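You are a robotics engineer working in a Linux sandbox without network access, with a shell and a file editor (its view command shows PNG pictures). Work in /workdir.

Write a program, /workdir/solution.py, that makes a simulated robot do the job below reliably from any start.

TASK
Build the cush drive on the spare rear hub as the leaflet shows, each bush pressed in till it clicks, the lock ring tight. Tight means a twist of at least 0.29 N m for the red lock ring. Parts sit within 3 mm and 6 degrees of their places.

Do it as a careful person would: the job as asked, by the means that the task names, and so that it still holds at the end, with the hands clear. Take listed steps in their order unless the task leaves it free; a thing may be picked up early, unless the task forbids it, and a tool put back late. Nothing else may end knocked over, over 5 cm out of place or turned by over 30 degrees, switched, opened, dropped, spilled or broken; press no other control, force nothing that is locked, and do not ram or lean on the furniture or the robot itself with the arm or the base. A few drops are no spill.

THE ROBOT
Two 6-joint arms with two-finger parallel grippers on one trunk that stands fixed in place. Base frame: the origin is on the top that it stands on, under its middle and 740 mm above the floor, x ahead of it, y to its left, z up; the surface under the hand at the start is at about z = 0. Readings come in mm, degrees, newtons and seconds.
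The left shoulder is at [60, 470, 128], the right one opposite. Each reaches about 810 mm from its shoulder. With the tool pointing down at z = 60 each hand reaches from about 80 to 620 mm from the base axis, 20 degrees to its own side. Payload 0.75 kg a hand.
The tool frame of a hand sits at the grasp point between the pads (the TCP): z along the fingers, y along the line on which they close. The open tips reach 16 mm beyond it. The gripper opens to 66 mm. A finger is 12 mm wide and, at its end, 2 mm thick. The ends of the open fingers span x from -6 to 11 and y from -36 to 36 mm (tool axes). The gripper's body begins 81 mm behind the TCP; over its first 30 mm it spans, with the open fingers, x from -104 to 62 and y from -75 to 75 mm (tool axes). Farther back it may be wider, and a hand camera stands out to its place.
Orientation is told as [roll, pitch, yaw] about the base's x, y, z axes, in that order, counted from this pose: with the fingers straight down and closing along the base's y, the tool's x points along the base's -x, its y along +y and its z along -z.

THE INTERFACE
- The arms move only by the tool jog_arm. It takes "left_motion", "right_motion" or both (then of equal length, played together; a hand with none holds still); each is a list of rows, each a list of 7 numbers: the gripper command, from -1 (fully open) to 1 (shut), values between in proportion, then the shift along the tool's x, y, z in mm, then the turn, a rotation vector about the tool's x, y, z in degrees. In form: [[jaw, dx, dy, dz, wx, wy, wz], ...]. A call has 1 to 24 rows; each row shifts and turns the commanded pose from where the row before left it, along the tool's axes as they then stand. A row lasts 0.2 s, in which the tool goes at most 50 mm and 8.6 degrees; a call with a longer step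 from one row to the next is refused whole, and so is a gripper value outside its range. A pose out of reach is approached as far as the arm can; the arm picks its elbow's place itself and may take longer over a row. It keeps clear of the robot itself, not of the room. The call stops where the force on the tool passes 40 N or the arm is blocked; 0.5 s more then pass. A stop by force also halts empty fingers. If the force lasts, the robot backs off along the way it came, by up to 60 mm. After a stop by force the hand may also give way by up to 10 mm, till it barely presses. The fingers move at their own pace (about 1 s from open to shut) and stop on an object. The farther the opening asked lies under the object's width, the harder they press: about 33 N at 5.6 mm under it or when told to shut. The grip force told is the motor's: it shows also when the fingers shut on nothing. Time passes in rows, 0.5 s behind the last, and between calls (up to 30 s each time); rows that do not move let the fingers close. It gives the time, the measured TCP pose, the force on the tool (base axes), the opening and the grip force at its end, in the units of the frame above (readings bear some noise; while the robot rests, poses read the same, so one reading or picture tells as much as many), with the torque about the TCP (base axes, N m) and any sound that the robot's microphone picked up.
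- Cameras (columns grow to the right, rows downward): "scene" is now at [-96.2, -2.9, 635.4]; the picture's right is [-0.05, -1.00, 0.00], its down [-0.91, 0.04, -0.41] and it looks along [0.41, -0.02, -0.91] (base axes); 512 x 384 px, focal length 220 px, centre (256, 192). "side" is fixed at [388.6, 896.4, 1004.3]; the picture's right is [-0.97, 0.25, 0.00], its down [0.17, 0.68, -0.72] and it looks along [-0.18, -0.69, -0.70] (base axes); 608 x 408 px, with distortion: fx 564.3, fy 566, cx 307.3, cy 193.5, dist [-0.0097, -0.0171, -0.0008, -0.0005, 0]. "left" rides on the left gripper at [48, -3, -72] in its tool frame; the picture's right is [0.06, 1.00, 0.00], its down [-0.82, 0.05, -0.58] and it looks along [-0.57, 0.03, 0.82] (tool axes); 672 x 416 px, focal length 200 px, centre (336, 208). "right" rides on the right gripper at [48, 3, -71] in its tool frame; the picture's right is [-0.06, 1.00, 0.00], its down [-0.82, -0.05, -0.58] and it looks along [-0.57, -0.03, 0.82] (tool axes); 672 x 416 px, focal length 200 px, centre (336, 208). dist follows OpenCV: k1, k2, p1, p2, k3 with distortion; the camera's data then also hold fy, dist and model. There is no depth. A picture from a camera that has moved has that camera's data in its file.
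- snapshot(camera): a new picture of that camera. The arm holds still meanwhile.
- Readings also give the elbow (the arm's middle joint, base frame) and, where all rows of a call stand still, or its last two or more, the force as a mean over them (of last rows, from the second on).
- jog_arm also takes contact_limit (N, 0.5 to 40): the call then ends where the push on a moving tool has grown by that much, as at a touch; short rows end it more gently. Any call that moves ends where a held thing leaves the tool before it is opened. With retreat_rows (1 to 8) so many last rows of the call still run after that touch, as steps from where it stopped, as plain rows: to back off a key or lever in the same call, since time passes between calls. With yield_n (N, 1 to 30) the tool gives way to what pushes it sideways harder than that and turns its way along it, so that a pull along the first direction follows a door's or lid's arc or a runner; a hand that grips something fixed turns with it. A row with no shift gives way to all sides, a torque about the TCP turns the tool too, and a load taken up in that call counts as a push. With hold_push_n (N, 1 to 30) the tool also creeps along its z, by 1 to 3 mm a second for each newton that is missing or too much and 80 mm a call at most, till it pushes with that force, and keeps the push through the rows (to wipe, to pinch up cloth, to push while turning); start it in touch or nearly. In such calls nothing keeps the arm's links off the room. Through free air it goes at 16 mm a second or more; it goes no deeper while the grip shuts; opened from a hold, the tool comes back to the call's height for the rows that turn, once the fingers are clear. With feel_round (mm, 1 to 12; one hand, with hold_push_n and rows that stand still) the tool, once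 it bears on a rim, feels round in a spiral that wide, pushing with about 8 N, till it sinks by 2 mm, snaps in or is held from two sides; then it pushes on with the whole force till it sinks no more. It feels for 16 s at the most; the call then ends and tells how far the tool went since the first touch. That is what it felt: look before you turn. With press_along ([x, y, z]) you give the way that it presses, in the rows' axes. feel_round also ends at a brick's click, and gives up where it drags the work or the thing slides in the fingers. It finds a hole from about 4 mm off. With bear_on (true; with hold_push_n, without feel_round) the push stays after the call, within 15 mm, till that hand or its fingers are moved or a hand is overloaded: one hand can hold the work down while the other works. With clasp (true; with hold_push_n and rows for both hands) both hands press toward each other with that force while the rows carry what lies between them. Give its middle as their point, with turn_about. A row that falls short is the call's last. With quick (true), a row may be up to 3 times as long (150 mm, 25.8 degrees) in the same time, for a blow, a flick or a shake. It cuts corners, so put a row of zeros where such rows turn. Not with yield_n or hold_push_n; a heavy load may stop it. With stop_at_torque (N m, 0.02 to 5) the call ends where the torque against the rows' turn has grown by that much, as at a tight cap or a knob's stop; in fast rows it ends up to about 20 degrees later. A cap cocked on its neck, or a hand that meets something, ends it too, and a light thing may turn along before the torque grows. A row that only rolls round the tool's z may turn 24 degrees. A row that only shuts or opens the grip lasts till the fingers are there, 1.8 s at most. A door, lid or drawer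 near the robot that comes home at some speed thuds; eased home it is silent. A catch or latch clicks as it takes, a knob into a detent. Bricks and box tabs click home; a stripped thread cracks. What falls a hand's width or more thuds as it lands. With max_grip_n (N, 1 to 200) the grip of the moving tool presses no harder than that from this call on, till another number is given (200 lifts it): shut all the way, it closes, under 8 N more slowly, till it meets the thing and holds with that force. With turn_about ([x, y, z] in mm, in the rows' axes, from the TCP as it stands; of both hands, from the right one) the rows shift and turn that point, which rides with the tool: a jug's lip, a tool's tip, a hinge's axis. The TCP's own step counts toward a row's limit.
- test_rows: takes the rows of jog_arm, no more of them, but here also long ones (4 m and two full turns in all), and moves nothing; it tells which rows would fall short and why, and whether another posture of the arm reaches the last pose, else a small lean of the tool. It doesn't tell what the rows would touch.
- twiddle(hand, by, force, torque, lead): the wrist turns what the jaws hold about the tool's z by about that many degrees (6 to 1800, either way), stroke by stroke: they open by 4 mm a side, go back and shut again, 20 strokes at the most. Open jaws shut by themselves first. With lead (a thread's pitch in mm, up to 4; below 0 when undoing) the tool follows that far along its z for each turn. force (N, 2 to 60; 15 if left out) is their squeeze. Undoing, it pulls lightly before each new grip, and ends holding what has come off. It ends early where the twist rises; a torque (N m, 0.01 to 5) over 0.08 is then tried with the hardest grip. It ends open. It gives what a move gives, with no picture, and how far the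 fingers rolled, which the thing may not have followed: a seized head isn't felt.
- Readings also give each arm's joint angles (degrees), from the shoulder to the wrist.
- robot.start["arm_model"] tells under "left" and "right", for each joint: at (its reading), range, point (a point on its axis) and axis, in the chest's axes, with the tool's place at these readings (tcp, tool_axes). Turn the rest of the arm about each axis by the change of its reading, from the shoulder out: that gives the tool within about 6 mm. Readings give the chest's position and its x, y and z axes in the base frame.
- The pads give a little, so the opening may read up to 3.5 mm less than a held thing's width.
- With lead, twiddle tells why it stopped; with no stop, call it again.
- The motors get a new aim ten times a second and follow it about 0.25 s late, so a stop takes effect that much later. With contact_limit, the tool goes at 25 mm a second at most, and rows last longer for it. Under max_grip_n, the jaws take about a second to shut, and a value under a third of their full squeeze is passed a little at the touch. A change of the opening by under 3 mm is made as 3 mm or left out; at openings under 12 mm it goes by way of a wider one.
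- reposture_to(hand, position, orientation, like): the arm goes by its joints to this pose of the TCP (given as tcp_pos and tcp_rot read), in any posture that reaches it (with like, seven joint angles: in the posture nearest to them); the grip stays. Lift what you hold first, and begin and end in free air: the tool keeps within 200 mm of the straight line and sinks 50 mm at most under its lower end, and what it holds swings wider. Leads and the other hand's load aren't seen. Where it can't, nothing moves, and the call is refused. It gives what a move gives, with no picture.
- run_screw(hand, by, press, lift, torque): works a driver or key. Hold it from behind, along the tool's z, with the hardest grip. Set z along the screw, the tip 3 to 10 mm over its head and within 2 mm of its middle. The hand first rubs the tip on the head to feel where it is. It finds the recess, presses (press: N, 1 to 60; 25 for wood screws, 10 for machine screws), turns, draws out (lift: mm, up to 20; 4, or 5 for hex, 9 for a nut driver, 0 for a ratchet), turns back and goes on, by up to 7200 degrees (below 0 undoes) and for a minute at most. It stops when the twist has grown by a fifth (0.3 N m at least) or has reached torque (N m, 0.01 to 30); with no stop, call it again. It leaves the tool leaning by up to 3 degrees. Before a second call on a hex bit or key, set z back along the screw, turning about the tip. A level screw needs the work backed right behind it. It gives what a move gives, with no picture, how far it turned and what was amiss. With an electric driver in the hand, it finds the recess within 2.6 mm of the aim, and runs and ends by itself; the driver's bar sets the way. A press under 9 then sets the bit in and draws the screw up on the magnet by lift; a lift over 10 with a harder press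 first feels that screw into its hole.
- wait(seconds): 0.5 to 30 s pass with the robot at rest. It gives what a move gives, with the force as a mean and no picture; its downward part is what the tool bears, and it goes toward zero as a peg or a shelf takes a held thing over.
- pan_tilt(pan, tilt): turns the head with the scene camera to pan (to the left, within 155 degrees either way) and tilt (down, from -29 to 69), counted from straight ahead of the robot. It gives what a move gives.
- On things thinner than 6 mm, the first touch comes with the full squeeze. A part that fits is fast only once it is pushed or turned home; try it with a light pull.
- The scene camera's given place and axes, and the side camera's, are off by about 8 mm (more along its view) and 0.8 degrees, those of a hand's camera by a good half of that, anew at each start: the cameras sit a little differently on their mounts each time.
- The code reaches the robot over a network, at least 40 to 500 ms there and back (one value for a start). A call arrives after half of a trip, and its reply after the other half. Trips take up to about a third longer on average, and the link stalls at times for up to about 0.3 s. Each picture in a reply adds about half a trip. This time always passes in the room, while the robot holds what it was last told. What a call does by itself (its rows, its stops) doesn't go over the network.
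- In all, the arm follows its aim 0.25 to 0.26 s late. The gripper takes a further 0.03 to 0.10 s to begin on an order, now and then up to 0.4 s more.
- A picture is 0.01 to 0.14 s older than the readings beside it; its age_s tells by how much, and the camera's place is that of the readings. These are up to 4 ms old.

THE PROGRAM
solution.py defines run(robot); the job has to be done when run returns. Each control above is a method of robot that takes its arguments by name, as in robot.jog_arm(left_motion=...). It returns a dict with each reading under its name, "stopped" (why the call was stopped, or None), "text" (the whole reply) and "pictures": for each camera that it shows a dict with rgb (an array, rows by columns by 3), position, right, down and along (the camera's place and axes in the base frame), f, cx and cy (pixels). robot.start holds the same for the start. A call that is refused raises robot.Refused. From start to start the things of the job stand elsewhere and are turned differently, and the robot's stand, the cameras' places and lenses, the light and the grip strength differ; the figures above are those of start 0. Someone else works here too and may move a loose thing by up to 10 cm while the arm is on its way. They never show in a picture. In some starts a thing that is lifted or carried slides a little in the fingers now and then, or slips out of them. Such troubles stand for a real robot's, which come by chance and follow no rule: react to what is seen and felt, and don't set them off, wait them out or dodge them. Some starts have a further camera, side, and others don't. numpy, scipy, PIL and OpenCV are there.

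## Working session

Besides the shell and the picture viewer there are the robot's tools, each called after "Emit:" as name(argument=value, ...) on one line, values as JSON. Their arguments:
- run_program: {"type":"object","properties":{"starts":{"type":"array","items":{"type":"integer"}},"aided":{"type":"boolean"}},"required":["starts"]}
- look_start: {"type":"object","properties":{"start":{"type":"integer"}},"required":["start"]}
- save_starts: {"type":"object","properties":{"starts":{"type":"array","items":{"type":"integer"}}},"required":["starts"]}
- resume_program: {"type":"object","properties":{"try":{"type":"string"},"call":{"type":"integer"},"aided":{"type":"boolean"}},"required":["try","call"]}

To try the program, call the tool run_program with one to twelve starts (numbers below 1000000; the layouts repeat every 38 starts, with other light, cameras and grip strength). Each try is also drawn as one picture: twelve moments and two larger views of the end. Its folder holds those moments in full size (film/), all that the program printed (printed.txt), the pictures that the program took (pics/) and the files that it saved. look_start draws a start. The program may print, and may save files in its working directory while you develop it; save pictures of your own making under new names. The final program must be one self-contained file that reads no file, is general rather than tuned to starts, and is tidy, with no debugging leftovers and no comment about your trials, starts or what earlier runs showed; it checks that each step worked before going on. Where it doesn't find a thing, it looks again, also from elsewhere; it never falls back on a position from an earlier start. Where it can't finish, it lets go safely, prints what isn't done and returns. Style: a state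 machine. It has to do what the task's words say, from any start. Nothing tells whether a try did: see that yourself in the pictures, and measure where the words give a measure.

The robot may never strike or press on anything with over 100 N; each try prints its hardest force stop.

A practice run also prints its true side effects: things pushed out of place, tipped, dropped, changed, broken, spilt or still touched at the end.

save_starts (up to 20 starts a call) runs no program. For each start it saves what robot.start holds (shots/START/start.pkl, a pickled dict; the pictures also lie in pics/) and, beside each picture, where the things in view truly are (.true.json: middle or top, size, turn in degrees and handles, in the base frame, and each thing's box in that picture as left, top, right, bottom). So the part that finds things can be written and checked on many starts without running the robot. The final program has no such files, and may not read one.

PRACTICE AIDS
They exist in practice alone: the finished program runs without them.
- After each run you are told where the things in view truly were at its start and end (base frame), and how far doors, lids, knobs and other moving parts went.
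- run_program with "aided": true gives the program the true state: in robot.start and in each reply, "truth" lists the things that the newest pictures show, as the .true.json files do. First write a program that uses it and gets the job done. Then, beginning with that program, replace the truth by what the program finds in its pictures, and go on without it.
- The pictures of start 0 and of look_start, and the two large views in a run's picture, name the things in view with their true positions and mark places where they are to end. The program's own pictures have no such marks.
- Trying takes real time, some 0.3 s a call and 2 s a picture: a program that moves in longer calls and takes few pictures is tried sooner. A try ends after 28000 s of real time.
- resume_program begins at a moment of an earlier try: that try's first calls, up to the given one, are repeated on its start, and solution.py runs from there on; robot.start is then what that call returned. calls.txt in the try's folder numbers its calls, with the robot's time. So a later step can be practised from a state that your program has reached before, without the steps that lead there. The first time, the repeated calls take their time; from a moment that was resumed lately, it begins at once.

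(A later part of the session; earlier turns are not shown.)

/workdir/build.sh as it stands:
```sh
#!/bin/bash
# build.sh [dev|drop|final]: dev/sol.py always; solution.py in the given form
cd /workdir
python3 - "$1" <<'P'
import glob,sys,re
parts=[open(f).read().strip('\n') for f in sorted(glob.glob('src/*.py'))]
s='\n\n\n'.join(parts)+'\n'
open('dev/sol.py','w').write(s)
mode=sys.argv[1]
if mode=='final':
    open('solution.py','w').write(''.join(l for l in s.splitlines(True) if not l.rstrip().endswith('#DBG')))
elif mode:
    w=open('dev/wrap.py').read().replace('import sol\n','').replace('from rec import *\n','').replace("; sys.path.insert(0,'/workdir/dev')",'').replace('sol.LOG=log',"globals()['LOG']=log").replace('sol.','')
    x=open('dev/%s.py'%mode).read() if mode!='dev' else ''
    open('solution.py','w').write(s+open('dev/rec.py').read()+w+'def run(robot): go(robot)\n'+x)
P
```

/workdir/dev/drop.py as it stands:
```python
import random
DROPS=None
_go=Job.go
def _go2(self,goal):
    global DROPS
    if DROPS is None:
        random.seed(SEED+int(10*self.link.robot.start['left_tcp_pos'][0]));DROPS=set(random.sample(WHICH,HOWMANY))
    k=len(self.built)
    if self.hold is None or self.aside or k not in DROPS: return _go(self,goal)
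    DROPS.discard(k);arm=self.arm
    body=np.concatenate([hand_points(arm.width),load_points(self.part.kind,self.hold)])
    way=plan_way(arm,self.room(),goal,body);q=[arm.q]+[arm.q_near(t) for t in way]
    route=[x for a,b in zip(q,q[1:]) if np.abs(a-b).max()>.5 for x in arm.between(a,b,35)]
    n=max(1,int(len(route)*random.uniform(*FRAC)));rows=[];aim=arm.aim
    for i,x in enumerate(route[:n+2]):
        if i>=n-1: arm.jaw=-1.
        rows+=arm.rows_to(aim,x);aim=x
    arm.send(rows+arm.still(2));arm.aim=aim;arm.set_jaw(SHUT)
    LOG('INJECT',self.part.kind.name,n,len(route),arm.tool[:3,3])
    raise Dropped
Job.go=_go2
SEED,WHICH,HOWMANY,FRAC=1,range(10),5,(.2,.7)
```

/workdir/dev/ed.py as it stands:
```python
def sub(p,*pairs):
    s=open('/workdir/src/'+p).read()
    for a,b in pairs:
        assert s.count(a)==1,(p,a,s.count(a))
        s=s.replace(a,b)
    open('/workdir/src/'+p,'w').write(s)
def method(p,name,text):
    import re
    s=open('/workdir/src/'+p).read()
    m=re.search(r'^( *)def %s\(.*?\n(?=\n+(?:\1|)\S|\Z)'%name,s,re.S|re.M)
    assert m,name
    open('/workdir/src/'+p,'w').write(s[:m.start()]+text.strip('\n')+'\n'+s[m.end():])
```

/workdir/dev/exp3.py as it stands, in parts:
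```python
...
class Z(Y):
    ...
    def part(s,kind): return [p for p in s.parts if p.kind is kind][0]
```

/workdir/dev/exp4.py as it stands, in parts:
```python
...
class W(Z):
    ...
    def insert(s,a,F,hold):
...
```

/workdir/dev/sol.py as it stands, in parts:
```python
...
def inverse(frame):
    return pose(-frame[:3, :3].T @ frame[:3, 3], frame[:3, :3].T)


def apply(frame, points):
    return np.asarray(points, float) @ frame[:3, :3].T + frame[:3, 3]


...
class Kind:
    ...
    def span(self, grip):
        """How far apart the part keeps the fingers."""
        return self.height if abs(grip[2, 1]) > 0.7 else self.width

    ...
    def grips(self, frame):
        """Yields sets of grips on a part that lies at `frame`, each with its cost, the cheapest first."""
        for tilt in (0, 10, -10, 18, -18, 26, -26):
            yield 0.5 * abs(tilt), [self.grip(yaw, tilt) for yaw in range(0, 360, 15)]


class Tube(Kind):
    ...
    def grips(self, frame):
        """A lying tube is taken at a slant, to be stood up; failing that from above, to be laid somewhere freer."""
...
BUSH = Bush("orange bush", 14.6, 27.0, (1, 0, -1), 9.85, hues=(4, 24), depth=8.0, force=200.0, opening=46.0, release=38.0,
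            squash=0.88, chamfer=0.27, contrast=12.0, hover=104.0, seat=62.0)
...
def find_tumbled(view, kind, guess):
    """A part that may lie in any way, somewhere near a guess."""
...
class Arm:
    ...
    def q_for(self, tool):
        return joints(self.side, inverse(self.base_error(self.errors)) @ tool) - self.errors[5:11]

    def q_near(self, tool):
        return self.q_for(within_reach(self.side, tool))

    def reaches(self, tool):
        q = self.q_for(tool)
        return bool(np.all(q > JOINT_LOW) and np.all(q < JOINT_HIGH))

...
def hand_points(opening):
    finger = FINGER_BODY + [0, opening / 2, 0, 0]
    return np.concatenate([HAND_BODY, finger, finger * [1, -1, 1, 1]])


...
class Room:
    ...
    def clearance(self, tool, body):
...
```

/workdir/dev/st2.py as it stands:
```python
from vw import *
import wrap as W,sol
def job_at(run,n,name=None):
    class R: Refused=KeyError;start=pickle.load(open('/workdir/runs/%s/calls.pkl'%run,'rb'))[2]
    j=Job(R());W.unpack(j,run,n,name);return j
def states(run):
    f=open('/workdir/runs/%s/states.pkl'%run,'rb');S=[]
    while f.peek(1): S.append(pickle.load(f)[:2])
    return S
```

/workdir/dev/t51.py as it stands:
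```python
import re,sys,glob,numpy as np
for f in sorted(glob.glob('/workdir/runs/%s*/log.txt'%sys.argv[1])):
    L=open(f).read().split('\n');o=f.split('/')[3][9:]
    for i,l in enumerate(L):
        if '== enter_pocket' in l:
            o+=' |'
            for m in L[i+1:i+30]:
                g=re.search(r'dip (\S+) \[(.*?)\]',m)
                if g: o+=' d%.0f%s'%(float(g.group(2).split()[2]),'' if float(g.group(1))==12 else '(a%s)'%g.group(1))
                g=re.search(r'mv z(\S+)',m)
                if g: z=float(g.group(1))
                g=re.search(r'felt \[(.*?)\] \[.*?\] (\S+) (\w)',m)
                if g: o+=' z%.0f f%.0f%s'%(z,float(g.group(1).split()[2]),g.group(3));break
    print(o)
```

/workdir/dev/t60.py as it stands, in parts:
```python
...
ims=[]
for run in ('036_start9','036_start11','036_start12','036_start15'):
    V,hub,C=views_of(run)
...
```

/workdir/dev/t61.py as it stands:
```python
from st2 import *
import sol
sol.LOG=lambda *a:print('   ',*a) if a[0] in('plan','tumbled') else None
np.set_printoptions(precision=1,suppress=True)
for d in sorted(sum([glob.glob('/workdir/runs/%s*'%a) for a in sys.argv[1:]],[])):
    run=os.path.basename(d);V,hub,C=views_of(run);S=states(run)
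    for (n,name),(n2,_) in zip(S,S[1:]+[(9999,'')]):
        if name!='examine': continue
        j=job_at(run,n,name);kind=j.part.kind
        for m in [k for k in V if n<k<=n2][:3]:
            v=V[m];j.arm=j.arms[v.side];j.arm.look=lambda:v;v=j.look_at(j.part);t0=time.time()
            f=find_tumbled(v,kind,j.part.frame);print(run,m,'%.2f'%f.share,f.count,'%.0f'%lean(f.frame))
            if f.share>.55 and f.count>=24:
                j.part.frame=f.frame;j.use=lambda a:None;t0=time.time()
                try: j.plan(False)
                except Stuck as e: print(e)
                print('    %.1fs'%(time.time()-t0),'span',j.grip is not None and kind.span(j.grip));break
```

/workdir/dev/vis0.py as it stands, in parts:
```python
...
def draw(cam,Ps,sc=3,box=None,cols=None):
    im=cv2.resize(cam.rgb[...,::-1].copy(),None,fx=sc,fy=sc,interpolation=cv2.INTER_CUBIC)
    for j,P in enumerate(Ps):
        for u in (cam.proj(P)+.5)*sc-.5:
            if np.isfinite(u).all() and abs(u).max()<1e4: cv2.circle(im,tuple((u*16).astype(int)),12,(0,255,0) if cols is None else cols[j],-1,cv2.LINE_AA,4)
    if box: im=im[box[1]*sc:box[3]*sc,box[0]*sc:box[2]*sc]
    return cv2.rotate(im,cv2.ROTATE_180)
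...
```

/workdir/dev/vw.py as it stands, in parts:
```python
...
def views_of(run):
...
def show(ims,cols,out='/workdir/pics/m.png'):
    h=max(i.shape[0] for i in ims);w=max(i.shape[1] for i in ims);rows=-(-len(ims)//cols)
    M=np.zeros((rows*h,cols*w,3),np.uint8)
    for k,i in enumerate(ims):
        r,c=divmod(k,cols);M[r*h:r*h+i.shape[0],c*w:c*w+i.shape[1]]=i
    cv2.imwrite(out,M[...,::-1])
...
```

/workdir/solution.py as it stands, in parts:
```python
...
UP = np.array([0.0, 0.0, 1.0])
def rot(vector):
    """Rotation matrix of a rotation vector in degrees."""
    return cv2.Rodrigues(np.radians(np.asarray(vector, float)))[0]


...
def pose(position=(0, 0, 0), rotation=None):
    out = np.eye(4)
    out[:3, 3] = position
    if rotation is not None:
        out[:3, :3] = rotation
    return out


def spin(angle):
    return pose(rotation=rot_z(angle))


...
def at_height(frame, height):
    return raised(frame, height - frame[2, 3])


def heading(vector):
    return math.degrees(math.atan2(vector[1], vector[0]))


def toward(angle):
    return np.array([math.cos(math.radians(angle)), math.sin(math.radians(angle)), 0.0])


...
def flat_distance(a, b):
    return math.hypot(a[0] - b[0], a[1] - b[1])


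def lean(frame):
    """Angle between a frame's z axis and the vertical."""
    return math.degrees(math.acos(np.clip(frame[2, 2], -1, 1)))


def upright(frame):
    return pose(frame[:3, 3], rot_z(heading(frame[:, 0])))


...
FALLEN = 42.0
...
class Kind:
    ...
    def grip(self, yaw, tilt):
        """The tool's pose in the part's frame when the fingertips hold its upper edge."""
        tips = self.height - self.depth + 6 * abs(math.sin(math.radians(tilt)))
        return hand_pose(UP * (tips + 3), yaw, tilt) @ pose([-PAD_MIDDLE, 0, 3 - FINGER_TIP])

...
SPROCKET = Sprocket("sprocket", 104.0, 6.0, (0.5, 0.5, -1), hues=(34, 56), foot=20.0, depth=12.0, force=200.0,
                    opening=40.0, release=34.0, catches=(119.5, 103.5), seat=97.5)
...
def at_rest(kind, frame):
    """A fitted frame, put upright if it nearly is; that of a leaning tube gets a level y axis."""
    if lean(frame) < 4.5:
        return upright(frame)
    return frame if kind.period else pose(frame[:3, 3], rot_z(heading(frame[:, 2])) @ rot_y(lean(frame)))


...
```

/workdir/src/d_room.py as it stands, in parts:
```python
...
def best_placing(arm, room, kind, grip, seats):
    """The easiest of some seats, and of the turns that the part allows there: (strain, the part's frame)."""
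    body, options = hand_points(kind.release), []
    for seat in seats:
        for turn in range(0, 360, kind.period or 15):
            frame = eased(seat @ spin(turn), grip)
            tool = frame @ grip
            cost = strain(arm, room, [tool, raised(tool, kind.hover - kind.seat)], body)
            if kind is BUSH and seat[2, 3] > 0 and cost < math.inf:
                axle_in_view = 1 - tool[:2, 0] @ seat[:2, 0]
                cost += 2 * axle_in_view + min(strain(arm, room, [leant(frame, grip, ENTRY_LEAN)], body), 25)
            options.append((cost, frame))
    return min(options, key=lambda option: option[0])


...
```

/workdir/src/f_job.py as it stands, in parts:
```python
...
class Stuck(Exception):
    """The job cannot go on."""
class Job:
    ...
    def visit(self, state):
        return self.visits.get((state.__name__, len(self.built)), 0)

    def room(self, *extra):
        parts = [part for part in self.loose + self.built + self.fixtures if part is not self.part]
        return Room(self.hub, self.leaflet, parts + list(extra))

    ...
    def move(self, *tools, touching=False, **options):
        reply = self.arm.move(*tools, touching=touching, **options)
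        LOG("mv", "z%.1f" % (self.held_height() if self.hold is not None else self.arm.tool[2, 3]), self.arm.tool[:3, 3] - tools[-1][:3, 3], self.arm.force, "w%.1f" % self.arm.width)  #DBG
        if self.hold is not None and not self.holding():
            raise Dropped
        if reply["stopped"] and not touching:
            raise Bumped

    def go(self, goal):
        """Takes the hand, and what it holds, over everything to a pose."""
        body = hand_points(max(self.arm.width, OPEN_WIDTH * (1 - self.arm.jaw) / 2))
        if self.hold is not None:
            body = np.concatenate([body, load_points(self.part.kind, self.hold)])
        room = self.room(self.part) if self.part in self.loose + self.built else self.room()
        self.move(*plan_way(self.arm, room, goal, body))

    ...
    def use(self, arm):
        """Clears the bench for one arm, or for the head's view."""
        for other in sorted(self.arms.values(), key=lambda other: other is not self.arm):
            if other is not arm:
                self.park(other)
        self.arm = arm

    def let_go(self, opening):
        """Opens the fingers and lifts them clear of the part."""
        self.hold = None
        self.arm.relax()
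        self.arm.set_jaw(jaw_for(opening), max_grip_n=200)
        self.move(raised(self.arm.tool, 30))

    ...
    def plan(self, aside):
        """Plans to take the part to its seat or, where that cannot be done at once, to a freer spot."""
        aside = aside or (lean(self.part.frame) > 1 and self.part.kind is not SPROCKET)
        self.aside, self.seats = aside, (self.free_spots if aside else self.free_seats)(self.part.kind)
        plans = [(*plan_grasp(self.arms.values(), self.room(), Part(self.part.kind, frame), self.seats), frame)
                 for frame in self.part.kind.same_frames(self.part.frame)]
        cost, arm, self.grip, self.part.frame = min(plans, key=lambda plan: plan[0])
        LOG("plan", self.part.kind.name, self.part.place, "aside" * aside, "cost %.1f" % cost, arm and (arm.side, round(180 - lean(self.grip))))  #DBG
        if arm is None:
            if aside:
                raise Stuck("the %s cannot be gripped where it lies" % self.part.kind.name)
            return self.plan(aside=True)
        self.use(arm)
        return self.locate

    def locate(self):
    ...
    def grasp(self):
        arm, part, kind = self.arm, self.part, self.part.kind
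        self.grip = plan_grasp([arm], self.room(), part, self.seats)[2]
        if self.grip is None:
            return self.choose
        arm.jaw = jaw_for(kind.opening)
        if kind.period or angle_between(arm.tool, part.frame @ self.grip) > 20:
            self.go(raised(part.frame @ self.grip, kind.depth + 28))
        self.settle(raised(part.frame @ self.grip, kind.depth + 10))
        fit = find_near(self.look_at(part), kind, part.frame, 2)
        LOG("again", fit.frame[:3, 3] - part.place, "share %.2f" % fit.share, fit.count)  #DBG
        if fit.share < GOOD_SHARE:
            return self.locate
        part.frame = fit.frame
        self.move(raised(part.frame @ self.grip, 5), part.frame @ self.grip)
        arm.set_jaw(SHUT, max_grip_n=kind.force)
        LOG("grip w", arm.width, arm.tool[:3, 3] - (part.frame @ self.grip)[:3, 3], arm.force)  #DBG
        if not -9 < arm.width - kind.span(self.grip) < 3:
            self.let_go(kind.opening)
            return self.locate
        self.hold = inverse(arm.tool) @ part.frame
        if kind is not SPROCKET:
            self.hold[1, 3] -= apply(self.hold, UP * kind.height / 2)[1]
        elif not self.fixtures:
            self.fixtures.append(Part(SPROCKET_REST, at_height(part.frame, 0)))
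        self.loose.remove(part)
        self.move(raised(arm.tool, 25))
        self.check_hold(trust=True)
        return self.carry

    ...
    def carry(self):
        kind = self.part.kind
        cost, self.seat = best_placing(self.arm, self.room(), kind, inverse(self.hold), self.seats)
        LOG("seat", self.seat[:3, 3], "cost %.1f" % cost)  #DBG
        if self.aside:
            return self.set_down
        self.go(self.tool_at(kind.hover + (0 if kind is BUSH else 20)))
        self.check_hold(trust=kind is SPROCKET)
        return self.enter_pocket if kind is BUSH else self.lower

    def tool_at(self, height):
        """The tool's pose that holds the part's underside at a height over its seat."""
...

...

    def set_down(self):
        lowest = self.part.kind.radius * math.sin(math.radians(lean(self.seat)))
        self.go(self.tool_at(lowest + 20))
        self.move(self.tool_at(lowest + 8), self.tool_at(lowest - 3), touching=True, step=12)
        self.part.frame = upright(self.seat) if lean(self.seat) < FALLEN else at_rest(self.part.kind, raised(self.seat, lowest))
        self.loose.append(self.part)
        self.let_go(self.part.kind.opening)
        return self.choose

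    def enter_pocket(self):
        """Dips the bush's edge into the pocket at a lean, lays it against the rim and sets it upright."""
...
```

```bash
cd /workdir/dev && export OMP_NUM_THREADS=1 && python3 - <<'E'
import sys;sys.path.insert(0,'/workdir/dev')
from ed import *
sub('f_job.py',('not -9 < arm.width','not -10 < arm.width'))
E
../build.sh; ../lg 036_start15 | tail -12; cat > t62.py <<'E'
from st2 import *
np.set_printoptions(precision=1,suppress=True)
run='036_start9';V,hub,C=views_of(run);S=states(run);n=[n for n,k in S if k=='examine'][-1]
j=job_at(run,n,'examine');v=V[240];j.arm=j.arms[v.side];kind=BUSH
f=find_tumbled(v,kind,j.part.frame);j.part.frame=f.frame;room=j.room()
print(apply(inverse(room.bench),j.part.middle),j.part.middle,j.part.frame[:3,2])
body=hand_points(46)
for c,G in list(kind.grips(f.frame))[-1:]:
    for g in G:
        T=f.frame@g
        if T[2,2]>0: continue
        cl=[room.clearance(T,body[i:i+1]) for i in range(len(body))];i=np.argmin(cl)
        print(kind.span(g),[a.reaches(T) for a in j.arms.values()],'%.1f'%cl[i],body[i],apply(inverse(room.bench)@T,body[i,:3]))
E
python3 t62.py
```

```text
[244] TRUE-belief [-2.14 -2.35 1.5] tilt 1 vs 0.3
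[244] == carry 4 t=319
[244] seat [299.09 42.09 62.] cost 10.5
[246] INJECT orange bush 10 21 [345.87 35.18 119.28]
[246] == recover 4 t=324
[249] mv z142.6 [-0.26 0.45 -4.5] [-2.7 2.8 -3.5] w66.0
[249] == search 4 t=328
[252] mv z250.7 [-0.34 0.87 0.69] [4.3 0.3 0.7] w66.0
[253] map spr(357,-197) rin(81,-263) spa(105,281) fla(356,185) col(88,-106) bus(375,127)
[253] == choose 4 t=334
[253] plan orange bush [374.9 127.07 0.] cost inf None
[253] plan orange bush [374.9 127.07 0.] aside cost inf None
[ 97.1 387.5  11.7] [418.6 367.6  11.7] [-1.   0.2 -0. ]
29.2 [False, False] -10.7 [ -2. -26.  16.   0.] [ 95.9 413.7   7.7]
27.0 [True, False] 3.1 [-7. 33.  0.  0.] [ 65.2 399.9  23.6]
29.2 [True, False] -11.1 [ 9. 26. 16.  0.] [ 92.9 414.1   7.6]
27.0 [True, False] 2.6 [ 13. -33.   0.   0.] [ 65.4 401.9  23.6]
29.2 [True, False] -13.0 [ -4. -29.   8.   0.] [ 94.2 417.    8. ]
27.0 [True, False] 0.3 [-7. 33.  0.  0.] [ 65.5 402.7  20.8]
29.2 [True, False] -13.0 [11. 29.  8.  0.] [ 91.2 417.3   8. ]
27.0 [True, False] -0.7 [ 13. -33.   0.   0.] [ 65.7 404.6  20.3]
29.2 [True, False] -7.3 [ -2. -23.  16.   0.] [ 95.6 411.   13.7]
27.0 [True, False] 6.5 [-7. 33.  0.  0.] [ 64.8 396.5  25.5]
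29.2 [True, False] -7.3 [ 9. 23. 16.  0.] [ 92.6 411.3  13.7]
27.0 [True, False] 4.9 [ 11. -29.   8.   0.] [ 69.  398.1  17.8]
```

```bash
cd /workdir/dev && export OMP_NUM_THREADS=1 && cat > /tmp/e1.py <<'E'
import sys;sys.path.insert(0,'/workdir/dev')
from ed import *
method('d_room.py','eased','''
def eased(kind, frame, grip):
    """A part's frame on the bench, leant or laid so that a hand that holds it from the side keeps off the top."""
    slant = 180 - lean(grip)
    if slant <= 38 or frame[2, 3] > 0:
        return frame
    angle = slant - 38 if slant < 79 else 90
    return frame @ pose(UP * kind.radius * math.sin(math.radians(angle)), rot(angle * toward(heading(grip[:, 2]) + 90)))
''')
sub('d_room.py',('eased(seat @ spin(turn), grip)','eased(kind, seat @ spin(turn), grip)'))
method('f_job.py','set_down','''
    def set_down(self):
        kind, height = self.part.kind, self.seat[2, 3]
        self.go(self.tool_at(height + 20))
        self.move(self.tool_at(height + 8), self.tool_at(height - 3), touching=True, step=12)
        self.part.frame = at_rest(kind, self.seat) if lean(self.seat) > FALLEN else upright(at_height(self.seat, 0))
        self.loose.append(self.part)
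        self.let_go(kind.opening)
        return self.choose
''')
sub('f_job.py',('''            if aside:
                raise Stuck("the %s cannot be gripped where it lies" % self.part.kind.name)
            return self.plan(aside=True)
        self.use(arm)
        return self.locate
''','''            return self.make_room if aside else self.plan(aside=True)
        self.use(arm)
        return self.locate

    def make_room(self):
        """Looks closer at a part that cannot be gripped; if that does not help, moves its nearest neighbour."""
        if self.visit(self.make_room) % 2:
            return self.examine
        gaps = {part: flat_distance(part.place, self.part.place) - part.kind.radius
                for part in self.loose if part is not self.part and part.kind is not SPROCKET}
        if min(gaps.values(), default=math.inf) > 70 or self.visit(self.make_room) > 6:
            raise Stuck("the %s cannot be gripped where it lies" % self.part.kind.name)
        self.part = min(gaps, key=gaps.get)
        return self.plan(aside=True)
'''))
E
python3 /tmp/e1.py && ../build.sh && python3 t61.py 036_start9 && cd .. && sed -i '$s/.*/SEED,WHICH,HOWMANY,FRAC=2,[1,4,5,6,8,9],4,(.15,.75)/' dev/drop.py && ./build.sh drop && tail -3 solution.py
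```

```text
036_start9 240 0.93 54 90
    plan orange bush [431.8 364.7  11.7] aside cost 48.5 ('left', 90)
    0.1s span 27.0
    raise Dropped
Job.go=_go2
SEED,WHICH,HOWMANY,FRAC=2,[1,4,5,6,8,9],4,(.15,.75)
```

Emit:
run_program(starts=[0,1,2,3,4,5,6,7], aided=true)

```text
start 0: the program ran to its end; ended at 1007 s after 717 calls; force stops 0; side effects: none; picture: runs/039_start0/film.png
truly, at the start (base frame, mm): blue inner spacer middle [140.0, 146.0, 6.0], turned -68.0 degrees; five-pin drive flange middle [24.0, 228.0, 24.0], turned 78.0 degrees; quick-change sprocket middle [283.0, -255.0, 23.0], turned -93.0 degrees; black axle collar middle [100.0, -159.0, 10.0], turned -33.0 degrees; orange cush bush middle [113.0, 81.0, 14.0], turned -37.0 degrees; orange cush bush middle [302.0, 179.0, 14.0], turned -173.0 degrees; orange cush bush middle [416.0, 35.0, 14.0], turned 44.0 degrees; orange cush bush middle [123.0, 9.0, 14.0], turned -33.0 degrees; orange cush bush middle [218.0, 229.0, 14.0], turned -53.0 degrees; red lock ring middle [402.0, -84.0, 7.0], turned 152.0 degrees; black sprocket rest middle [283.0, -255.0, 10.0], turned -103.0 degrees; cush drive leaflet middle [574.0, 62.0, 133.0], turned -91.0 degrees
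truly, at the end (base frame, mm): blue inner spacer middle [273.0, 7.0, 84.0], turned 67.0 degrees; five-pin drive flange middle [269.0, 5.0, 97.0], turned 125.0 degrees; quick-change sprocket middle [272.0, 8.0, 101.0], turned 125.0 degrees; black axle collar middle [272.0, 8.0, 130.0], turned 52.0 degrees; orange cush bush middle [235.0, -19.0, 76.0], turned -74.0 degrees; orange cush bush middle [287.0, 51.0, 76.0], turned 82.0 degrees; orange cush bush middle [318.0, 7.0, 76.0], turned 13.0 degrees; orange cush bush middle [286.0, -36.0, 76.0], turned 31.0 degrees; orange cush bush middle [236.0, 35.0, 76.0], turned -41.0 degrees; red lock ring middle [272.0, 8.0, 111.0], turned 127.0 degrees; black sprocket rest middle [283.0, -255.0, 10.0], turned -103.0 degrees; steel drip pan middle [463.0, -474.0, 10.0], turned -91.0 degrees; steel drip pan middle [472.0, 486.0, 10.0], turned -91.0 degrees; awning hub grease tin middle [518.0, -480.0, 34.0], turned -91.0 degrees; awning contact spray can middle [638.0, -476.0, 107.0], turned -91.0 degrees; awning chain lube can middle [647.0, 484.0, 107.0], turned -91.0 degrees
The cush drive is built.

start 1: the program ran to its end; ended at 797 s after 549 calls; force stops 0; side effects: none; picture: runs/039_start1/film.png
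truly, at the start (base frame, mm): blue inner spacer middle [196.0, 211.0, 6.0], turned 50.0 degrees; five-pin drive flange middle [433.0, -36.0, 24.0], turned 60.0 degrees; quick-change sprocket middle [330.0, -256.0, 23.0], turned -80.0 degrees; black axle collar middle [141.0, 33.0, 10.0], turned 161.0 degrees; orange cush bush middle [429.0, 75.0, 14.0], turned 58.0 degrees; orange cush bush middle [286.0, 179.0, 14.0], turned -180.0 degrees; orange cush bush middle [79.0, 179.0, 14.0], turned -96.0 degrees; orange cush bush middle [374.0, 152.0, 14.0], turned 112.0 degrees; orange cush bush middle [475.0, 291.0, 14.0], turned -172.0 degrees; red lock ring middle [64.0, -116.0, 7.0], turned -54.0 degrees; black sprocket rest middle [330.0, -256.0, 10.0], turned -90.0 degrees; cush drive leaflet middle [620.0, -116.0, 133.0], turned -97.0 degrees; steel drip pan middle [530.0, 420.0, 10.0], turned -97.0 degrees
truly, at the end (base frame, mm): blue inner spacer middle [279.0, -33.0, 84.0], turned 76.0 degrees; five-pin drive flange middle [276.0, -30.0, 97.0], turned 47.0 degrees; quick-change sprocket middle [279.0, -33.0, 101.0], turned 47.0 degrees; black axle collar middle [279.0, -33.0, 130.0], turned -149.0 degrees; orange cush bush middle [325.0, -39.0, 76.0], turned -150.0 degrees; orange cush bush middle [298.0, 9.0, 76.0], turned 148.0 degrees; orange cush bush middle [239.0, -56.0, 76.0], turned -7.0 degrees; orange cush bush middle [288.0, -78.0, 76.0], turned 79.0 degrees; orange cush bush middle [245.0, -2.0, 76.0], turned 166.0 degrees; red lock ring middle [279.0, -33.0, 111.0], turned -88.0 degrees; black sprocket rest middle [331.0, -256.0, 10.0], turned -90.0 degrees; steel drip pan middle [416.0, -533.0, 10.0], turned -97.0 degrees; awning hub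 grease tin middle [470.0, -544.0, 34.0], turned -97.0 degrees; steel drip pan middle [530.0, 420.0, 10.0], turned -97.0 degrees; awning contact spray can middle [590.0, -554.0, 107.0], turned -97.0 degrees; awning chain lube can middle [703.0, 400.0, 107.0], turned -97.0 degrees
The cush drive is built.

start 2: the program ran to its end; ended at 1022 s after 756 calls; force stops 0; side effects: cd collar on the floor; picture: runs/039_start2/film.png
truly, at the start (base frame, mm): blue inner spacer middle [80.0, 73.0, 6.0], turned 12.0 degrees; five-pin drive flange middle [399.0, 189.0, 24.0], turned 153.0 degrees; quick-change sprocket middle [340.0, -277.0, 23.0], turned -90.0 degrees; black axle collar middle [185.0, -137.0, 10.0], turned 124.0 degrees; orange cush bush middle [254.0, 302.0, 14.0], turned 14.0 degrees; orange cush bush middle [205.0, 205.0, 14.0], turned 179.0 degrees; orange cush bush middle [366.0, 324.0, 14.0], turned 58.0 degrees; orange cush bush middle [114.0, 8.0, 14.0], turned 60.0 degrees; orange cush bush middle [488.0, 50.0, 14.0], turned 106.0 degrees; red lock ring middle [474.0, -58.0, 7.0], turned 145.0 degrees; steel drip pan middle [473.0, -494.0, 10.0], turned -91.0 degrees; awning hub grease tin middle [528.0, -501.0, 34.0], turned -91.0 degrees; black sprocket rest middle [340.0, -277.0, 10.0], turned -100.0 degrees; awning contact spray can middle [648.0, -498.0, 107.0], turned -91.0 degrees; cush drive leaflet middle [643.0, 19.0, 133.0], turned -89.0 degrees; steel drip pan middle [494.0, 465.0, 10.0], turned -91.0 degrees
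truly, at the end (base frame, mm): blue inner spacer middle [289.0, -10.0, 84.0], turned -55.0 degrees; five-pin drive flange middle [285.0, -13.0, 97.0], turned 124.0 degrees; quick-change sprocket middle [289.0, -10.0, 101.0], turned 52.0 degrees; black axle collar middle [99.0, 144.0, -730.0], turned -144.0 degrees; orange cush bush middle [304.0, 33.0, 76.0], turned 176.0 degrees; orange cush bush middle [251.0, -37.0, 76.0], turned -96.0 degrees; orange cush bush middle [252.0, 17.0, 76.0], turned 36.0 degrees; orange cush bush middle [302.0, -54.0, 76.0], turned 113.0 degrees; orange cush bush middle [334.0, -11.0, 76.0], turned 127.0 degrees; red lock ring middle [288.0, -10.0, 111.0], turned 158.0 degrees; black sprocket rest middle [340.0, -277.0, 10.0], turned -100.0 degrees; steel drip pan middle [473.0, -494.0, 10.0], turned -91.0 degrees; steel drip pan middle [494.0, 465.0, 10.0], turned -91.0 degrees; awning hub grease tin middle [528.0, -501.0, 34.0], turned -91.0 degrees; awning contact spray can middle [648.0, -498.0, 107.0], turned -91.0 degrees; awning chain lube can middle [669.0, 462.0, 107.0], turned -91.0 degrees
Stopped: the black collar cannot be gripped where it lies. Not done: black collar.

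start 3: the program ran to its end; ended at 560 s after 555 calls; force stops 0; side effects: none; picture: runs/039_start3/film.png
truly, at the start (base frame, mm): blue inner spacer middle [207.0, 269.0, 6.0], turned -51.0 degrees; five-pin drive flange middle [331.0, 186.0, 24.0], turned -95.0 degrees; quick-change sprocket middle [360.0, -312.0, 23.0], turned -91.0 degrees; black axle collar middle [78.0, -147.0, 10.0], turned 96.0 degrees; orange cush bush middle [465.0, 227.0, 14.0], turned -144.0 degrees; orange cush bush middle [35.0, 200.0, 14.0], turned 163.0 degrees; orange cush bush middle [409.0, 73.0, 14.0], turned -149.0 degrees; orange cush bush middle [128.0, 72.0, 14.0], turned 16.0 degrees; orange cush bush middle [213.0, 165.0, 14.0], turned -38.0 degrees; red lock ring middle [473.0, -31.0, 7.0], turned 22.0 degrees; black sprocket rest middle [360.0, -312.0, 10.0], turned -101.0 degrees; steel drip pan middle [521.0, 430.0, 10.0], turned -96.0 degrees; cush drive leaflet middle [639.0, 19.0, 133.0], turned -95.0 degrees; awning chain lube can middle [695.0, 413.0, 107.0], turned -96.0 degrees
truly, at the end (base frame, mm): blue inner spacer middle [207.0, 269.0, 6.0], turned -51.0 degrees; five-pin drive flange middle [331.0, 186.0, 24.0], turned -95.0 degrees; quick-change sprocket middle [360.0, -312.0, 23.0], turned -91.0 degrees; black axle collar middle [78.0, -147.0, 10.0], turned 96.0 degrees; orange cush bush middle [246.0, 1.0, 76.0], turned -153.0 degrees; orange cush bush middle [141.0, 375.0, 14.0], turned 148.0 degrees; orange cush bush middle [409.0, 73.0, 14.0], turned -149.0 degrees; orange cush bush middle [128.0, 72.0, 14.0], turned 16.0 degrees; orange cush bush middle [213.0, 165.0, 14.0], turned -38.0 degrees; red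 lock ring middle [473.0, -31.0, 7.0], turned 22.0 degrees; black sprocket rest middle [360.0, -312.0, 10.0], turned -101.0 degrees; steel drip pan middle [428.0, -526.0, 10.0], turned -96.0 degrees; awning hub grease tin middle [483.0, -536.0, 34.0], turned -96.0 degrees; steel drip pan middle [521.0, 430.0, 10.0], turned -96.0 degrees; awning contact spray can middle [602.0, -543.0, 107.0], turned -96.0 degrees; awning chain lube can middle [695.0, 413.0, 107.0], turned -96.0 degrees
Stopped: the step 'locate' keeps failing. Not done: orange bush, orange bush, orange bush, orange bush, blue spacer, drive flange, sprocket, red lock ring, black collar, tightening the lock ring.

start 4: the program ran to its end; ended at 804 s after 577 calls; force stops 0; side effects: none; picture: runs/039_start4/film.png
truly, at the start (base frame, mm): blue inner spacer middle [257.0, 91.0, 6.0], turned -133.0 degrees; five-pin drive flange middle [374.0, 260.0, 24.0], turned -66.0 degrees; quick-change sprocket middle [343.0, -285.0, 23.0], turned -87.0 degrees; black axle collar middle [160.0, 88.0, 10.0], turned -9.0 degrees; orange cush bush middle [212.0, 243.0, 14.0], turned -78.0 degrees; orange cush bush middle [-2.0, 215.0, 14.0], turned -36.0 degrees; orange cush bush middle [401.0, 71.0, 14.0], turned -156.0 degrees; orange cush bush middle [425.0, -2.0, 14.0], turned 117.0 degrees; orange cush bush middle [130.0, -83.0, 14.0], turned -100.0 degrees; red lock ring middle [92.0, -314.0, 7.0], turned -175.0 degrees; black sprocket rest middle [343.0, -285.0, 10.0], turned -97.0 degrees; cush drive leaflet middle [623.0, -100.0, 133.0], turned -89.0 degrees
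truly, at the end (base frame, mm): blue inner spacer middle [272.0, -60.0, 84.0], turned -136.0 degrees; five-pin drive flange middle [277.0, -59.0, 97.0], turned -85.0 degrees; quick-change sprocket middle [273.0, -59.0, 101.0], turned -85.0 degrees; black axle collar middle [272.0, -59.0, 130.0], turned -2.0 degrees; orange cush bush middle [282.0, -14.0, 76.0], turned -110.0 degrees; orange cush bush middle [233.0, -36.0, 76.0], turned 37.0 degrees; orange cush bush middle [290.0, -101.0, 76.0], turned -133.0 degrees; orange cush bush middle [318.0, -55.0, 76.0], turned -151.0 degrees; orange cush bush middle [238.0, -90.0, 76.0], turned -162.0 degrees; red lock ring middle [272.0, -59.0, 111.0], turned 163.0 degrees; black sprocket rest middle [343.0, -285.0, 10.0], turned -96.0 degrees; steel drip pan middle [422.0, 437.0, 10.0], turned -85.0 degrees; awning chain lube can middle [596.0, 453.0, 107.0], turned -85.0 degrees; steel drip pan middle [511.0, -519.0, 10.0], turned -85.0 degrees; awning hub grease tin middle [566.0, -519.0, 34.0], turned -85.0 degrees; awning contact spray can middle [685.0, -503.0, 107.0], turned -85.0 degrees
The cush drive is built.

start 5: the program ran to its end; ended at 873 s after 607 calls; force stops 0; side effects: none; picture: runs/039_start5/film.png
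truly, at the start (base frame, mm): blue inner spacer middle [401.0, 293.0, 6.0], turned 49.0 degrees; five-pin drive flange middle [325.0, 170.0, 24.0], turned -68.0 degrees; quick-change sprocket middle [360.0, -201.0, 23.0], turned -82.0 degrees; black axle collar middle [314.0, -374.0, 10.0], turned 67.0 degrees; orange cush bush middle [443.0, 89.0, 14.0], turned -68.0 degrees; orange cush bush middle [400.0, -1.0, 14.0], turned 66.0 degrees; orange cush bush middle [118.0, 25.0, 14.0], turned -135.0 degrees; orange cush bush middle [142.0, -159.0, 14.0], turned 38.0 degrees; orange cush bush middle [156.0, 92.0, 14.0], turned -84.0 degrees; red lock ring middle [139.0, -257.0, 7.0], turned 160.0 degrees; black sprocket rest middle [360.0, -201.0, 10.0], turned -92.0 degrees; cush drive leaflet middle [617.0, 75.0, 133.0], turned -91.0 degrees; steel drip pan middle [460.0, 437.0, 10.0], turned -91.0 degrees
truly, at the end (base frame, mm): blue inner spacer middle [258.0, -40.0, 84.0], turned 171.0 degrees; five-pin drive flange middle [263.0, -40.0, 97.0], turned -91.0 degrees; quick-change sprocket middle [258.0, -40.0, 101.0], turned 52.0 degrees; black axle collar middle [259.0, -40.0, 130.0], turned 112.0 degrees; orange cush bush middle [222.0, -13.0, 76.0], turned -150.0 degrees; orange cush bush middle [305.0, -41.0, 76.0], turned -9.0 degrees; orange cush bush middle [272.0, -84.0, 76.0], turned -108.0 degrees; orange cush bush middle [221.0, -67.0, 76.0], turned 2.0 degrees; orange cush bush middle [273.0, 3.0, 76.0], turned -166.0 degrees; red lock ring middle [259.0, -40.0, 111.0], turned 155.0 degrees; steel drip pan middle [460.0, 437.0, 10.0], turned -91.0 degrees; steel drip pan middle [448.0, -523.0, 10.0], turned -91.0 degrees; awning hub grease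 tin middle [503.0, -528.0, 34.0], turned -91.0 degrees; black sprocket rest middle [360.0, -201.0, 10.0], turned -92.0 degrees; awning chain lube can middle [635.0, 435.0, 107.0], turned -91.0 degrees; awning contact spray can middle [623.0, -525.0, 107.0], turned -91.0 degrees
The cush drive is built.

start 6: the program ran to its end; ended at 777 s after 524 calls; force stops 0; side effects: none; picture: runs/039_start6/film.png
truly, at the start (base frame, mm): blue inner spacer middle [349.0, 167.0, 6.0], turned 65.0 degrees; five-pin drive flange middle [142.0, 319.0, 24.0], turned -14.0 degrees; quick-change sprocket middle [389.0, -254.0, 23.0], turned -88.0 degrees; black axle collar middle [222.0, -261.0, 10.0], turned 10.0 degrees; orange cush bush middle [160.0, -137.0, 14.0], turned 53.0 degrees; orange cush bush middle [277.0, 216.0, 14.0], turned -34.0 degrees; orange cush bush middle [107.0, -40.0, 14.0], turned 93.0 degrees; orange cush bush middle [97.0, 40.0, 14.0], turned -17.0 degrees; orange cush bush middle [413.0, 212.0, 14.0], turned 107.0 degrees; red lock ring middle [228.0, -152.0, 7.0], turned 88.0 degrees; black sprocket rest middle [389.0, -254.0, 10.0], turned -98.0 degrees; cush drive leaflet middle [608.0, 52.0, 133.0], turned -89.0 degrees
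truly, at the end (base frame, mm): blue inner spacer middle [286.0, 7.0, 84.0], turned 40.0 degrees; five-pin drive flange middle [287.0, 3.0, 97.0], turned -162.0 degrees; quick-change sprocket middle [285.0, 7.0, 101.0], turned -162.0 degrees; black axle collar middle [285.0, 7.0, 130.0], turned -125.0 degrees; orange cush bush middle [249.0, -20.0, 76.0], turned 29.0 degrees; orange cush bush middle [248.0, 34.0, 76.0], turned -19.0 degrees; orange cush bush middle [300.0, -36.0, 76.0], turned -167.0 degrees; orange cush bush middle [332.0, 8.0, 76.0], turned 151.0 degrees; orange cush bush middle [299.0, 51.0, 76.0], turned 63.0 degrees; red lock ring middle [286.0, 8.0, 111.0], turned 84.0 degrees; black sprocket rest middle [389.0, -254.0, 10.0], turned -98.0 degrees; steel drip pan middle [484.0, -471.0, 10.0], turned -90.0 degrees; steel drip pan middle [477.0, 489.0, 10.0], turned -90.0 degrees; awning hub grease tin middle [539.0, -476.0, 34.0], turned -90.0 degrees; awning chain lube can middle [652.0, 490.0, 107.0], turned -90.0 degrees; awning contact spray can middle [659.0, -470.0, 107.0], turned -90.0 degrees
The cush drive is built.

start 7: the program ran to its end; ended at 1513 s after 920 calls; force stops 0; side effects: none; picture: runs/039_start7/film.png
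truly, at the start (base frame, mm): blue inner spacer middle [386.0, 315.0, 6.0], turned 168.0 degrees; five-pin drive flange middle [308.0, 204.0, 24.0], turned -18.0 degrees; quick-change sprocket middle [347.0, -196.0, 23.0], turned -88.0 degrees; black axle collar middle [124.0, -149.0, 10.0], turned 96.0 degrees; orange cush bush middle [94.0, -17.0, 14.0], turned -139.0 degrees; orange cush bush middle [106.0, 229.0, 14.0], turned -103.0 degrees; orange cush bush middle [161.0, 147.0, 14.0], turned -11.0 degrees; orange cush bush middle [489.0, 5.0, 14.0], turned 26.0 degrees; orange cush bush middle [167.0, 258.0, 14.0], turned -151.0 degrees; red lock ring middle [200.0, -139.0, 7.0], turned 86.0 degrees; steel drip pan middle [454.0, -484.0, 10.0], turned -93.0 degrees; awning hub grease tin middle [509.0, -493.0, 34.0], turned -93.0 degrees; awning contact spray can middle [629.0, -495.0, 107.0], turned -93.0 degrees; black sprocket rest middle [347.0, -196.0, 10.0], turned -98.0 degrees
truly, at the end (base frame, mm): 
Stopped: the step 'locate' keeps failing. Not done: drive flange, sprocket, red lock ring, black collar, tightening the lock ring.
```

```bash
cd /workdir && export OMP_NUM_THREADS=1; ./ev 039; python3 dev/t51.py 039; ./lg 039_start3 | grep -v "] mv\|map" | awk '/INJECT/{f=1} f' | head -40
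```

```text
0 snaps 5 press 1 lower 5 twist 0.06 0.43 0.71 z 103.01 turn 1091 INJECT@105 recove1@105 search1@108 examin1@116 aside@[120] thud[320] INJECT@321 recove5@321 search5@324 INJECT@483 recove8@483 search8@486 examin8@571 thud[650] INJECT@651 recove9@651 search9@654 examin9@662 aside@[666] 
1 snaps 5 press 1 lower 5 twist 0.23 0.45 0.55 z 103.05 turn 1099 thud[225] INJECT@226 recove4@226 search4@229 examin4@237 aside@[241] examin4@241 aside@[245] SLID@285 thud[311] INJECT@312 recove5@312 search5@315 INJECT@365 recove6@365 search6@368 thud[452] INJECT@453 recove8@453 search8@456 
2 snaps 5 press 4 lower 4 twist 0.34 0.44 0.59 z 104.29 103.84 turn 1077 thud[104] INJECT@105 recove1@105 search1@108 examin1@116 aside@[120] INJECT@345 recove5@345 search5@348 thud[477] INJECT@478 recove8@478 search8@481 thud, thud[619] INJECT@620 recove9@620 search9@623 examin9@708 aside@[712] examin9@723 aside@[727] examin9@727 aside@[732] examin9@746 aside@[753] 
3 snaps 1 press 0 lower 0 twist z turn 0 INJECT@107 recove1@107 search1@110 examin1@118 aside@[122] 
4 snaps 5 press 4 lower 5 twist 0.18 0.49 0.73 z 103.4 turn 1090 thud[251] INJECT@252 recove4@252 search4@255 thud[354] INJECT@355 recove6@355 search6@358 INJECT@447 recove8@447 search8@450 INJECT@538 recove9@538 search9@541 
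5 snaps 5 press 2 lower 5 twist 0.17 0.41 0.56 z 103.36 turn 1098 INJECT@112 recove1@112 search1@115 examin1@123 aside@[127] INJECT@268 recove4@268 search4@271 INJECT@388 recove5@388 search5@391 thud[442] INJECT@443 recove6@443 search6@446 
6 snaps 5 press 2 lower 5 twist 0.42 0.47 0.63 z 103.34 turn 1099 thud[228] INJECT@229 recove4@229 search4@232 INJECT@282 recove5@282 search5@285 thud[334] INJECT@335 recove6@335 search6@338 INJECT@424 recove8@424 search8@427 
7 snaps 5 press 1 lower 1 twist z turn 0 thud[101] INJECT@102 recove1@102 search1@105 examin1@113 aside@[117] thud[291] INJECT@292 recove5@292 search5@295 INJECT@346 recove6@346 search6@349 examin6@434 search6@447 examin6@532 search6@544 examin6@629 examin6@823 examin6@831 examin6@839 examin6@847 examin6@855 examin6@873 
0 | d-5 z65 f-1T | d-6 d-4 | d-4 z65 f1F | d-3 z66 f-1T | d-4 z66 f-0T | d-4 z65 f-0T
1 | d-5 z63 f-1F | d-7 d-4 | d-4 z66 f-1T | d-9 z68 f-2T | d-5 z65 f-1T | d-5 z64 f-2T
2 | d-4 z68 f-1T | d-4 z66 f-0F | d-4 z65 f-1T | d-4 z64 f1F | d-4 z65 f-0F
3 | d-4 z64 f-0T
4 | d-5 z67 f1F | d-4 z64 f0T | d-5 z65 f-0F | d-4 z66 f-1F | d-4 z68 f1F
5 | d-3 z64 f0F | d-5 z65 f-1T | d-6 z65 f-1T | d-5 z65 f-1T | d-4 z65 f1F
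6 | d-5 z64 f2F | d-5 z65 f-0T | d-3 z67 f-0T | d-4 z64 f-0F | d-4 z68 f-1T
7 | d-5 z65 f-1T | d-6 z64 f-1T | d-5 z67 f-0T | d-7 z63 f-0F | d-3 z67 f1T
[107] INJECT orange bush 5 32 [157.5 206.29 141.78]
[107] == recover 1 t=141
[110] == search 1 t=144
[114] == choose 1 t=149
[114] plan orange bush [137.98 375.34 0.] cost 18.6 ('left', 18)
[114] == locate 1 t=149
[118] found [142.25 376.27 -0.66] [4.26 0.94 -0.66] share 0.17 17
[118] == examine 1 t=153
[122] tumbled [150.61 386.58 10.59] lean 89 share 0.98 55
[122] TRUE-belief [-1.01 -0.4 0.5] tilt 90 vs 0.0
[122] plan orange bush [150.61 386.58 10.59] aside cost 41.2 ('left', 90)
[122] == locate 1 t=156
[126] found [149.89 386.86 11.37] [-0.72 0.28 0.79] share 1.00 54
[126] == grasp 1 t=160
[129] again [0.04 0.4 0.52] share 1.00 54
[129] TRUE-belief [-1.67 -0.45 2.44] tilt 90 vs 89.2
[132] grip w 0.0 [-0.58 -0.74 76.51] [1.2 0. 3.7]
[135] == locate 1 t=169
[139] found [150.14 387.12 11.79] [0.22 -0.13 -0.1] share 0.98 53
[139] == grasp 1 t=173
[142] again [-0.01 0.01 0.32] share 1.00 54
[142] TRUE-belief [-1.87 -0.74 2.21] tilt 90 vs 90.0
[145] grip w 0.0 [-0.06 -0.77 75.6] [0.5 -0.6 3.8]
[148] == locate 1 t=182
[152] found [149.96 387.02 11.12] [-0.18 -0.11 -0.99] share 0.98 53
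[152] == grasp 1 t=186
[155] again [0.25 -0.04 0.83] share 0.98 53
[155] TRUE-belief [-1.84 -0.55 2.65] tilt 90 vs 89.0
[158] grip w 0.0 [0.88 0.59 76.19] [-1.1 0. 1.6]
[161] == locate 1 t=195
[165] found [150.1 386.96 11.81] [-0.11 -0.02 -0.14] share 1.00 54
[165] == grasp 1 t=198
[168] again [-0.11 0.06 -0.33] share 0.98 53
[168] TRUE-belief [-1.87 -0.56 2.16] tilt 90 vs 89.9
[171] grip w 0.0 [0.97 -0.28 76.15] [-0.2 -0.8 2.3]
[174] == locate 1 t=207
[178] found [150.26 387.1 12.05] [0.27 0.09 0.57] share 0.98 54
[178] == grasp 1 t=210
[187] again [-0.24 0.21 0.22] share 0.98 53
[187] TRUE-belief [-2.03 -0.7 2.05] tilt 90 vs 90.4
```

```bash
cd /workdir && ./lg 039_start7 | grep -v "] mv\|map" | awk '/INJECT drive/{f=1} f' | head -50;  ./lg 039_start2 | grep -v "] mv\|map" | awk '/INJECT black/{f=1} f' | head -40
```

```text
[346] INJECT drive flange 17 24 [303.11 61.95 224.27]
[346] == recover 6 t=590
[349] == search 6 t=594
[434] hunches 0.48(352,-128,26) 0.42(304,-120,26) 0.42(236,12,73) 0.41(289,96,0) 0.41(247,-168,26) 0.40(356,-94,26)
[434] == examine 6 t=748
[438] tumbled [344.96 -138.86 43.45] lean 15 share 0.20 36
[442] tumbled [346.29 -140.37 20.49] lean 29 share 0.21 36
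[447] tumbled [351.58 -119.99 14.23] lean 25 share 0.17 29
[447] == choose 6 t=778
[447] == search 6 t=778
[532] hunches 0.45(302,-116,26) 0.41(346,258,0) 0.40(287,-103,0) 0.40(306,-108,26) 0.40(238,22,73) 0.40(329,249,0)
[532] == examine 6 t=934
[536] tumbled [273.14 -99.26 33.09] lean 8 share 0.15 26
[540] tumbled [308.86 -150.98 42.84] lean 26 share 0.16 28
[544] tumbled [264.95 -121.66 33.14] lean 28 share 0.20 34
[544] == choose 6 t=961
[544] == search 6 t=961
[629] hunches 0.43(346,259,0) 0.41(358,-96,26) 0.40(329,249,0) 0.39(238,10,73) 0.39(245,-199,26) 0.37(294,-160,26)
[629] == examine 6 t=1119
[636] tumbled [347.02 258.66 5.1] lean 0 share 0.64 115
[636] plan drive flange [347.02 258.66 5.1] cost 3.6 ('left', 0)
[636] == locate 6 t=1133
[640] found [347.23 258.45 5.23] [0.21 -0.22 0.13] share 0.57 104
[640] == grasp 6 t=1143
[646] again [-0.06 -0.16 -0.04] share 0.47 75
[646] == locate 6 t=1150
[650] found [347.16 258.32 5.25] [-0.07 -0.12 0.02] share 0.55 100
[650] == grasp 6 t=1154
[656] again [-0.16 -0.01 -0.17] share 0.47 75
[656] == locate 6 t=1162
[660] found [347.1 258.31 5.3] [-0.06 -0.01 0.06] share 0.56 101
[660] == grasp 6 t=1166
[666] again [-0.06 -0.08 0.01] share 0.46 73
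[666] == locate 6 t=1174
[670] found [347.17 258.2 5.12] [0.07 -0.12 -0.18] share 0.57 104
[670] == grasp 6 t=1178
[676] again [0.23 0.21 0.08] share 0.46 73
[676] == locate 6 t=1185
[680] found [347.08 258.46 4.95] [-0.09 0.26 -0.17] share 0.57 103
[680] == grasp 6 t=1190
[686] again [0.14 -0.16 0.18] share 0.46 73
[686] == locate 6 t=1197
[690] found [347.1 258.5 5.06] [0.02 0.04 0.1] share 0.58 105
[690] == grasp 6 t=1202
[696] again [0.03 -0.16 0.05] share 0.47 74
[696] == locate 6 t=1209
[700] found [347.18 258.49 5.34] [0.09 -0. 0.29] share 0.56 101
[700] == grasp 6 t=1213
[706] again [0.04 -0.17 -0.17] share 0.43 69
[706] == locate 6 t=1220
[620] INJECT black collar 5 10 [225.75 -83.68 200.29]
[620] == recover 9 t=828
[623] == search 9 t=832
[708] hunches 0.79(267,-107,104) 0.75(244,-98,104) 0.69(26,37,54) 0.66(210,-76,8) 0.66(254,-70,104) 0.66(-1,37,54)
[708] == examine 9 t=952
[712] tumbled [268.28 -90.38 108.1] lean 62 share 0.80 56
[712] TRUE-belief [-168.03 251. -843.5] tilt 0 vs 0.0
[712] plan black collar [268.28 -90.38 108.1] aside cost 10.4 ('right', 35)
[712] == locate 9 t=957
[716] found [275.72 -87.85 112.41] [7.45 2.53 4.31] share 0.71 50
[716] == grasp 9 t=961
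[719] again [-3.87 1.17 5.78] share 0.47 31
[719] TRUE-belief [-178.66 222.14 -843.77] tilt 0 vs 82.2
[719] == locate 9 t=963
[723] found [271.89 -85.93 121.84] [-3.83 1.92 9.44] share 0.55 36
[723] == examine 9 t=966
[727] tumbled [279.36 -90.22 102.29] lean 99 share 0.71 50
[727] TRUE-belief [-178.66 222.14 -843.77] tilt 0 vs 82.2
[727] plan black collar [279.36 -90.22 102.29] aside cost inf None
[727] == make_room 9 t=973
[727] == examine 9 t=973
[732] tumbled [281.06 -88.47 111.97] lean 84 share 0.70 49
[732] TRUE-belief [-180.89 224.35 -830.78] tilt 0 vs 98.7
[732] plan black collar [281.06 -88.47 111.97] aside cost 18.1 ('left', 45)
[735] == locate 9 t=991
[739] found [274.03 -84.39 120.03] [-7.04 4.08 8.06] share 0.56 38
[739] == grasp 9 t=998
[742] again [-3.75 0.8 -0.33] share 0.44 29
[742] TRUE-belief [-177.27 218.64 -849.85] tilt 0 vs 91.0
[742] == locate 9 t=1000
[746] found [272.59 -84.56 124.55] [-1.44 -0.17 4.52] share 0.53 35
[746] == examine 9 t=1003
[753] tumbled [280.62 -71.09 106.8] lean 95 share 0.70 49
[753] TRUE-belief [-177.27 218.64 -849.85] tilt 0 vs 91.0
[753] plan black collar [280.62 -71.09 106.8] aside cost inf None
[753] == make_room 9 t=1015
```

```bash
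cd /workdir/dev && export OMP_NUM_THREADS=1 && cat > t63.py <<'E'
from st2 import *
np.set_printoptions(precision=1,suppress=True)
ims=[]
V,hub,C=views_of('039_start7')
for m in (353,636,646):
    v=V[m];t=[t for t in v.truth if 'flange' in t['name']][0];print(t['centre'],t['tilt']);ims.append(draw(v,[],t['centre'],*((60,3) if m==353 else (180,1))))
V,hub,C=views_of('039_start2');ims.append(draw(V[712],[],np.array([270,-90,115.]),90,2))
show(ims,4)
j=job_at('039_start3',126,'grasp');T=j.part.frame@j.grip;print(T,j.arm.q_for(T),j.arm.q_near(T))
E
python3 t63.py; ../lg 039_start3 | sed -n '/^\[126\] == grasp/,/^\[132\]/p'
```

```text
[126] == grasp 1 t=160
[128] mv z99.9 [-0.32 -0.25 59.25] [-0.1 0. 3.8] w46.0
[129] again [0.04 0.4 0.52] share 1.00 54
[129] TRUE-belief [-1.67 -0.45 2.44] tilt 90 vs 89.2
[131] mv z99.8 [-0.37 -0.42 76.81] [0.1 0.4 3.1] w46.0
[132] grip w 0.0 [-0.58 -0.74 76.51] [1.2 0. 3.7]Traceback (most recent call last):
  File "/workdir/dev/t63.py", line 6, in <module>
    v=V[m];t=[t for t in v.truth if 'flange' in t['name']][0];print(t['centre'],t['tilt']);ims.append(draw(v,[],t['centre'],*((60,3) if m==353 else (180,1))))
             ~~~~~~~~~~~~~~~~~~~~~~~~~~~~~~~~~~~~~~~~~~~~~^^^
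IndexError: list index out of range
```

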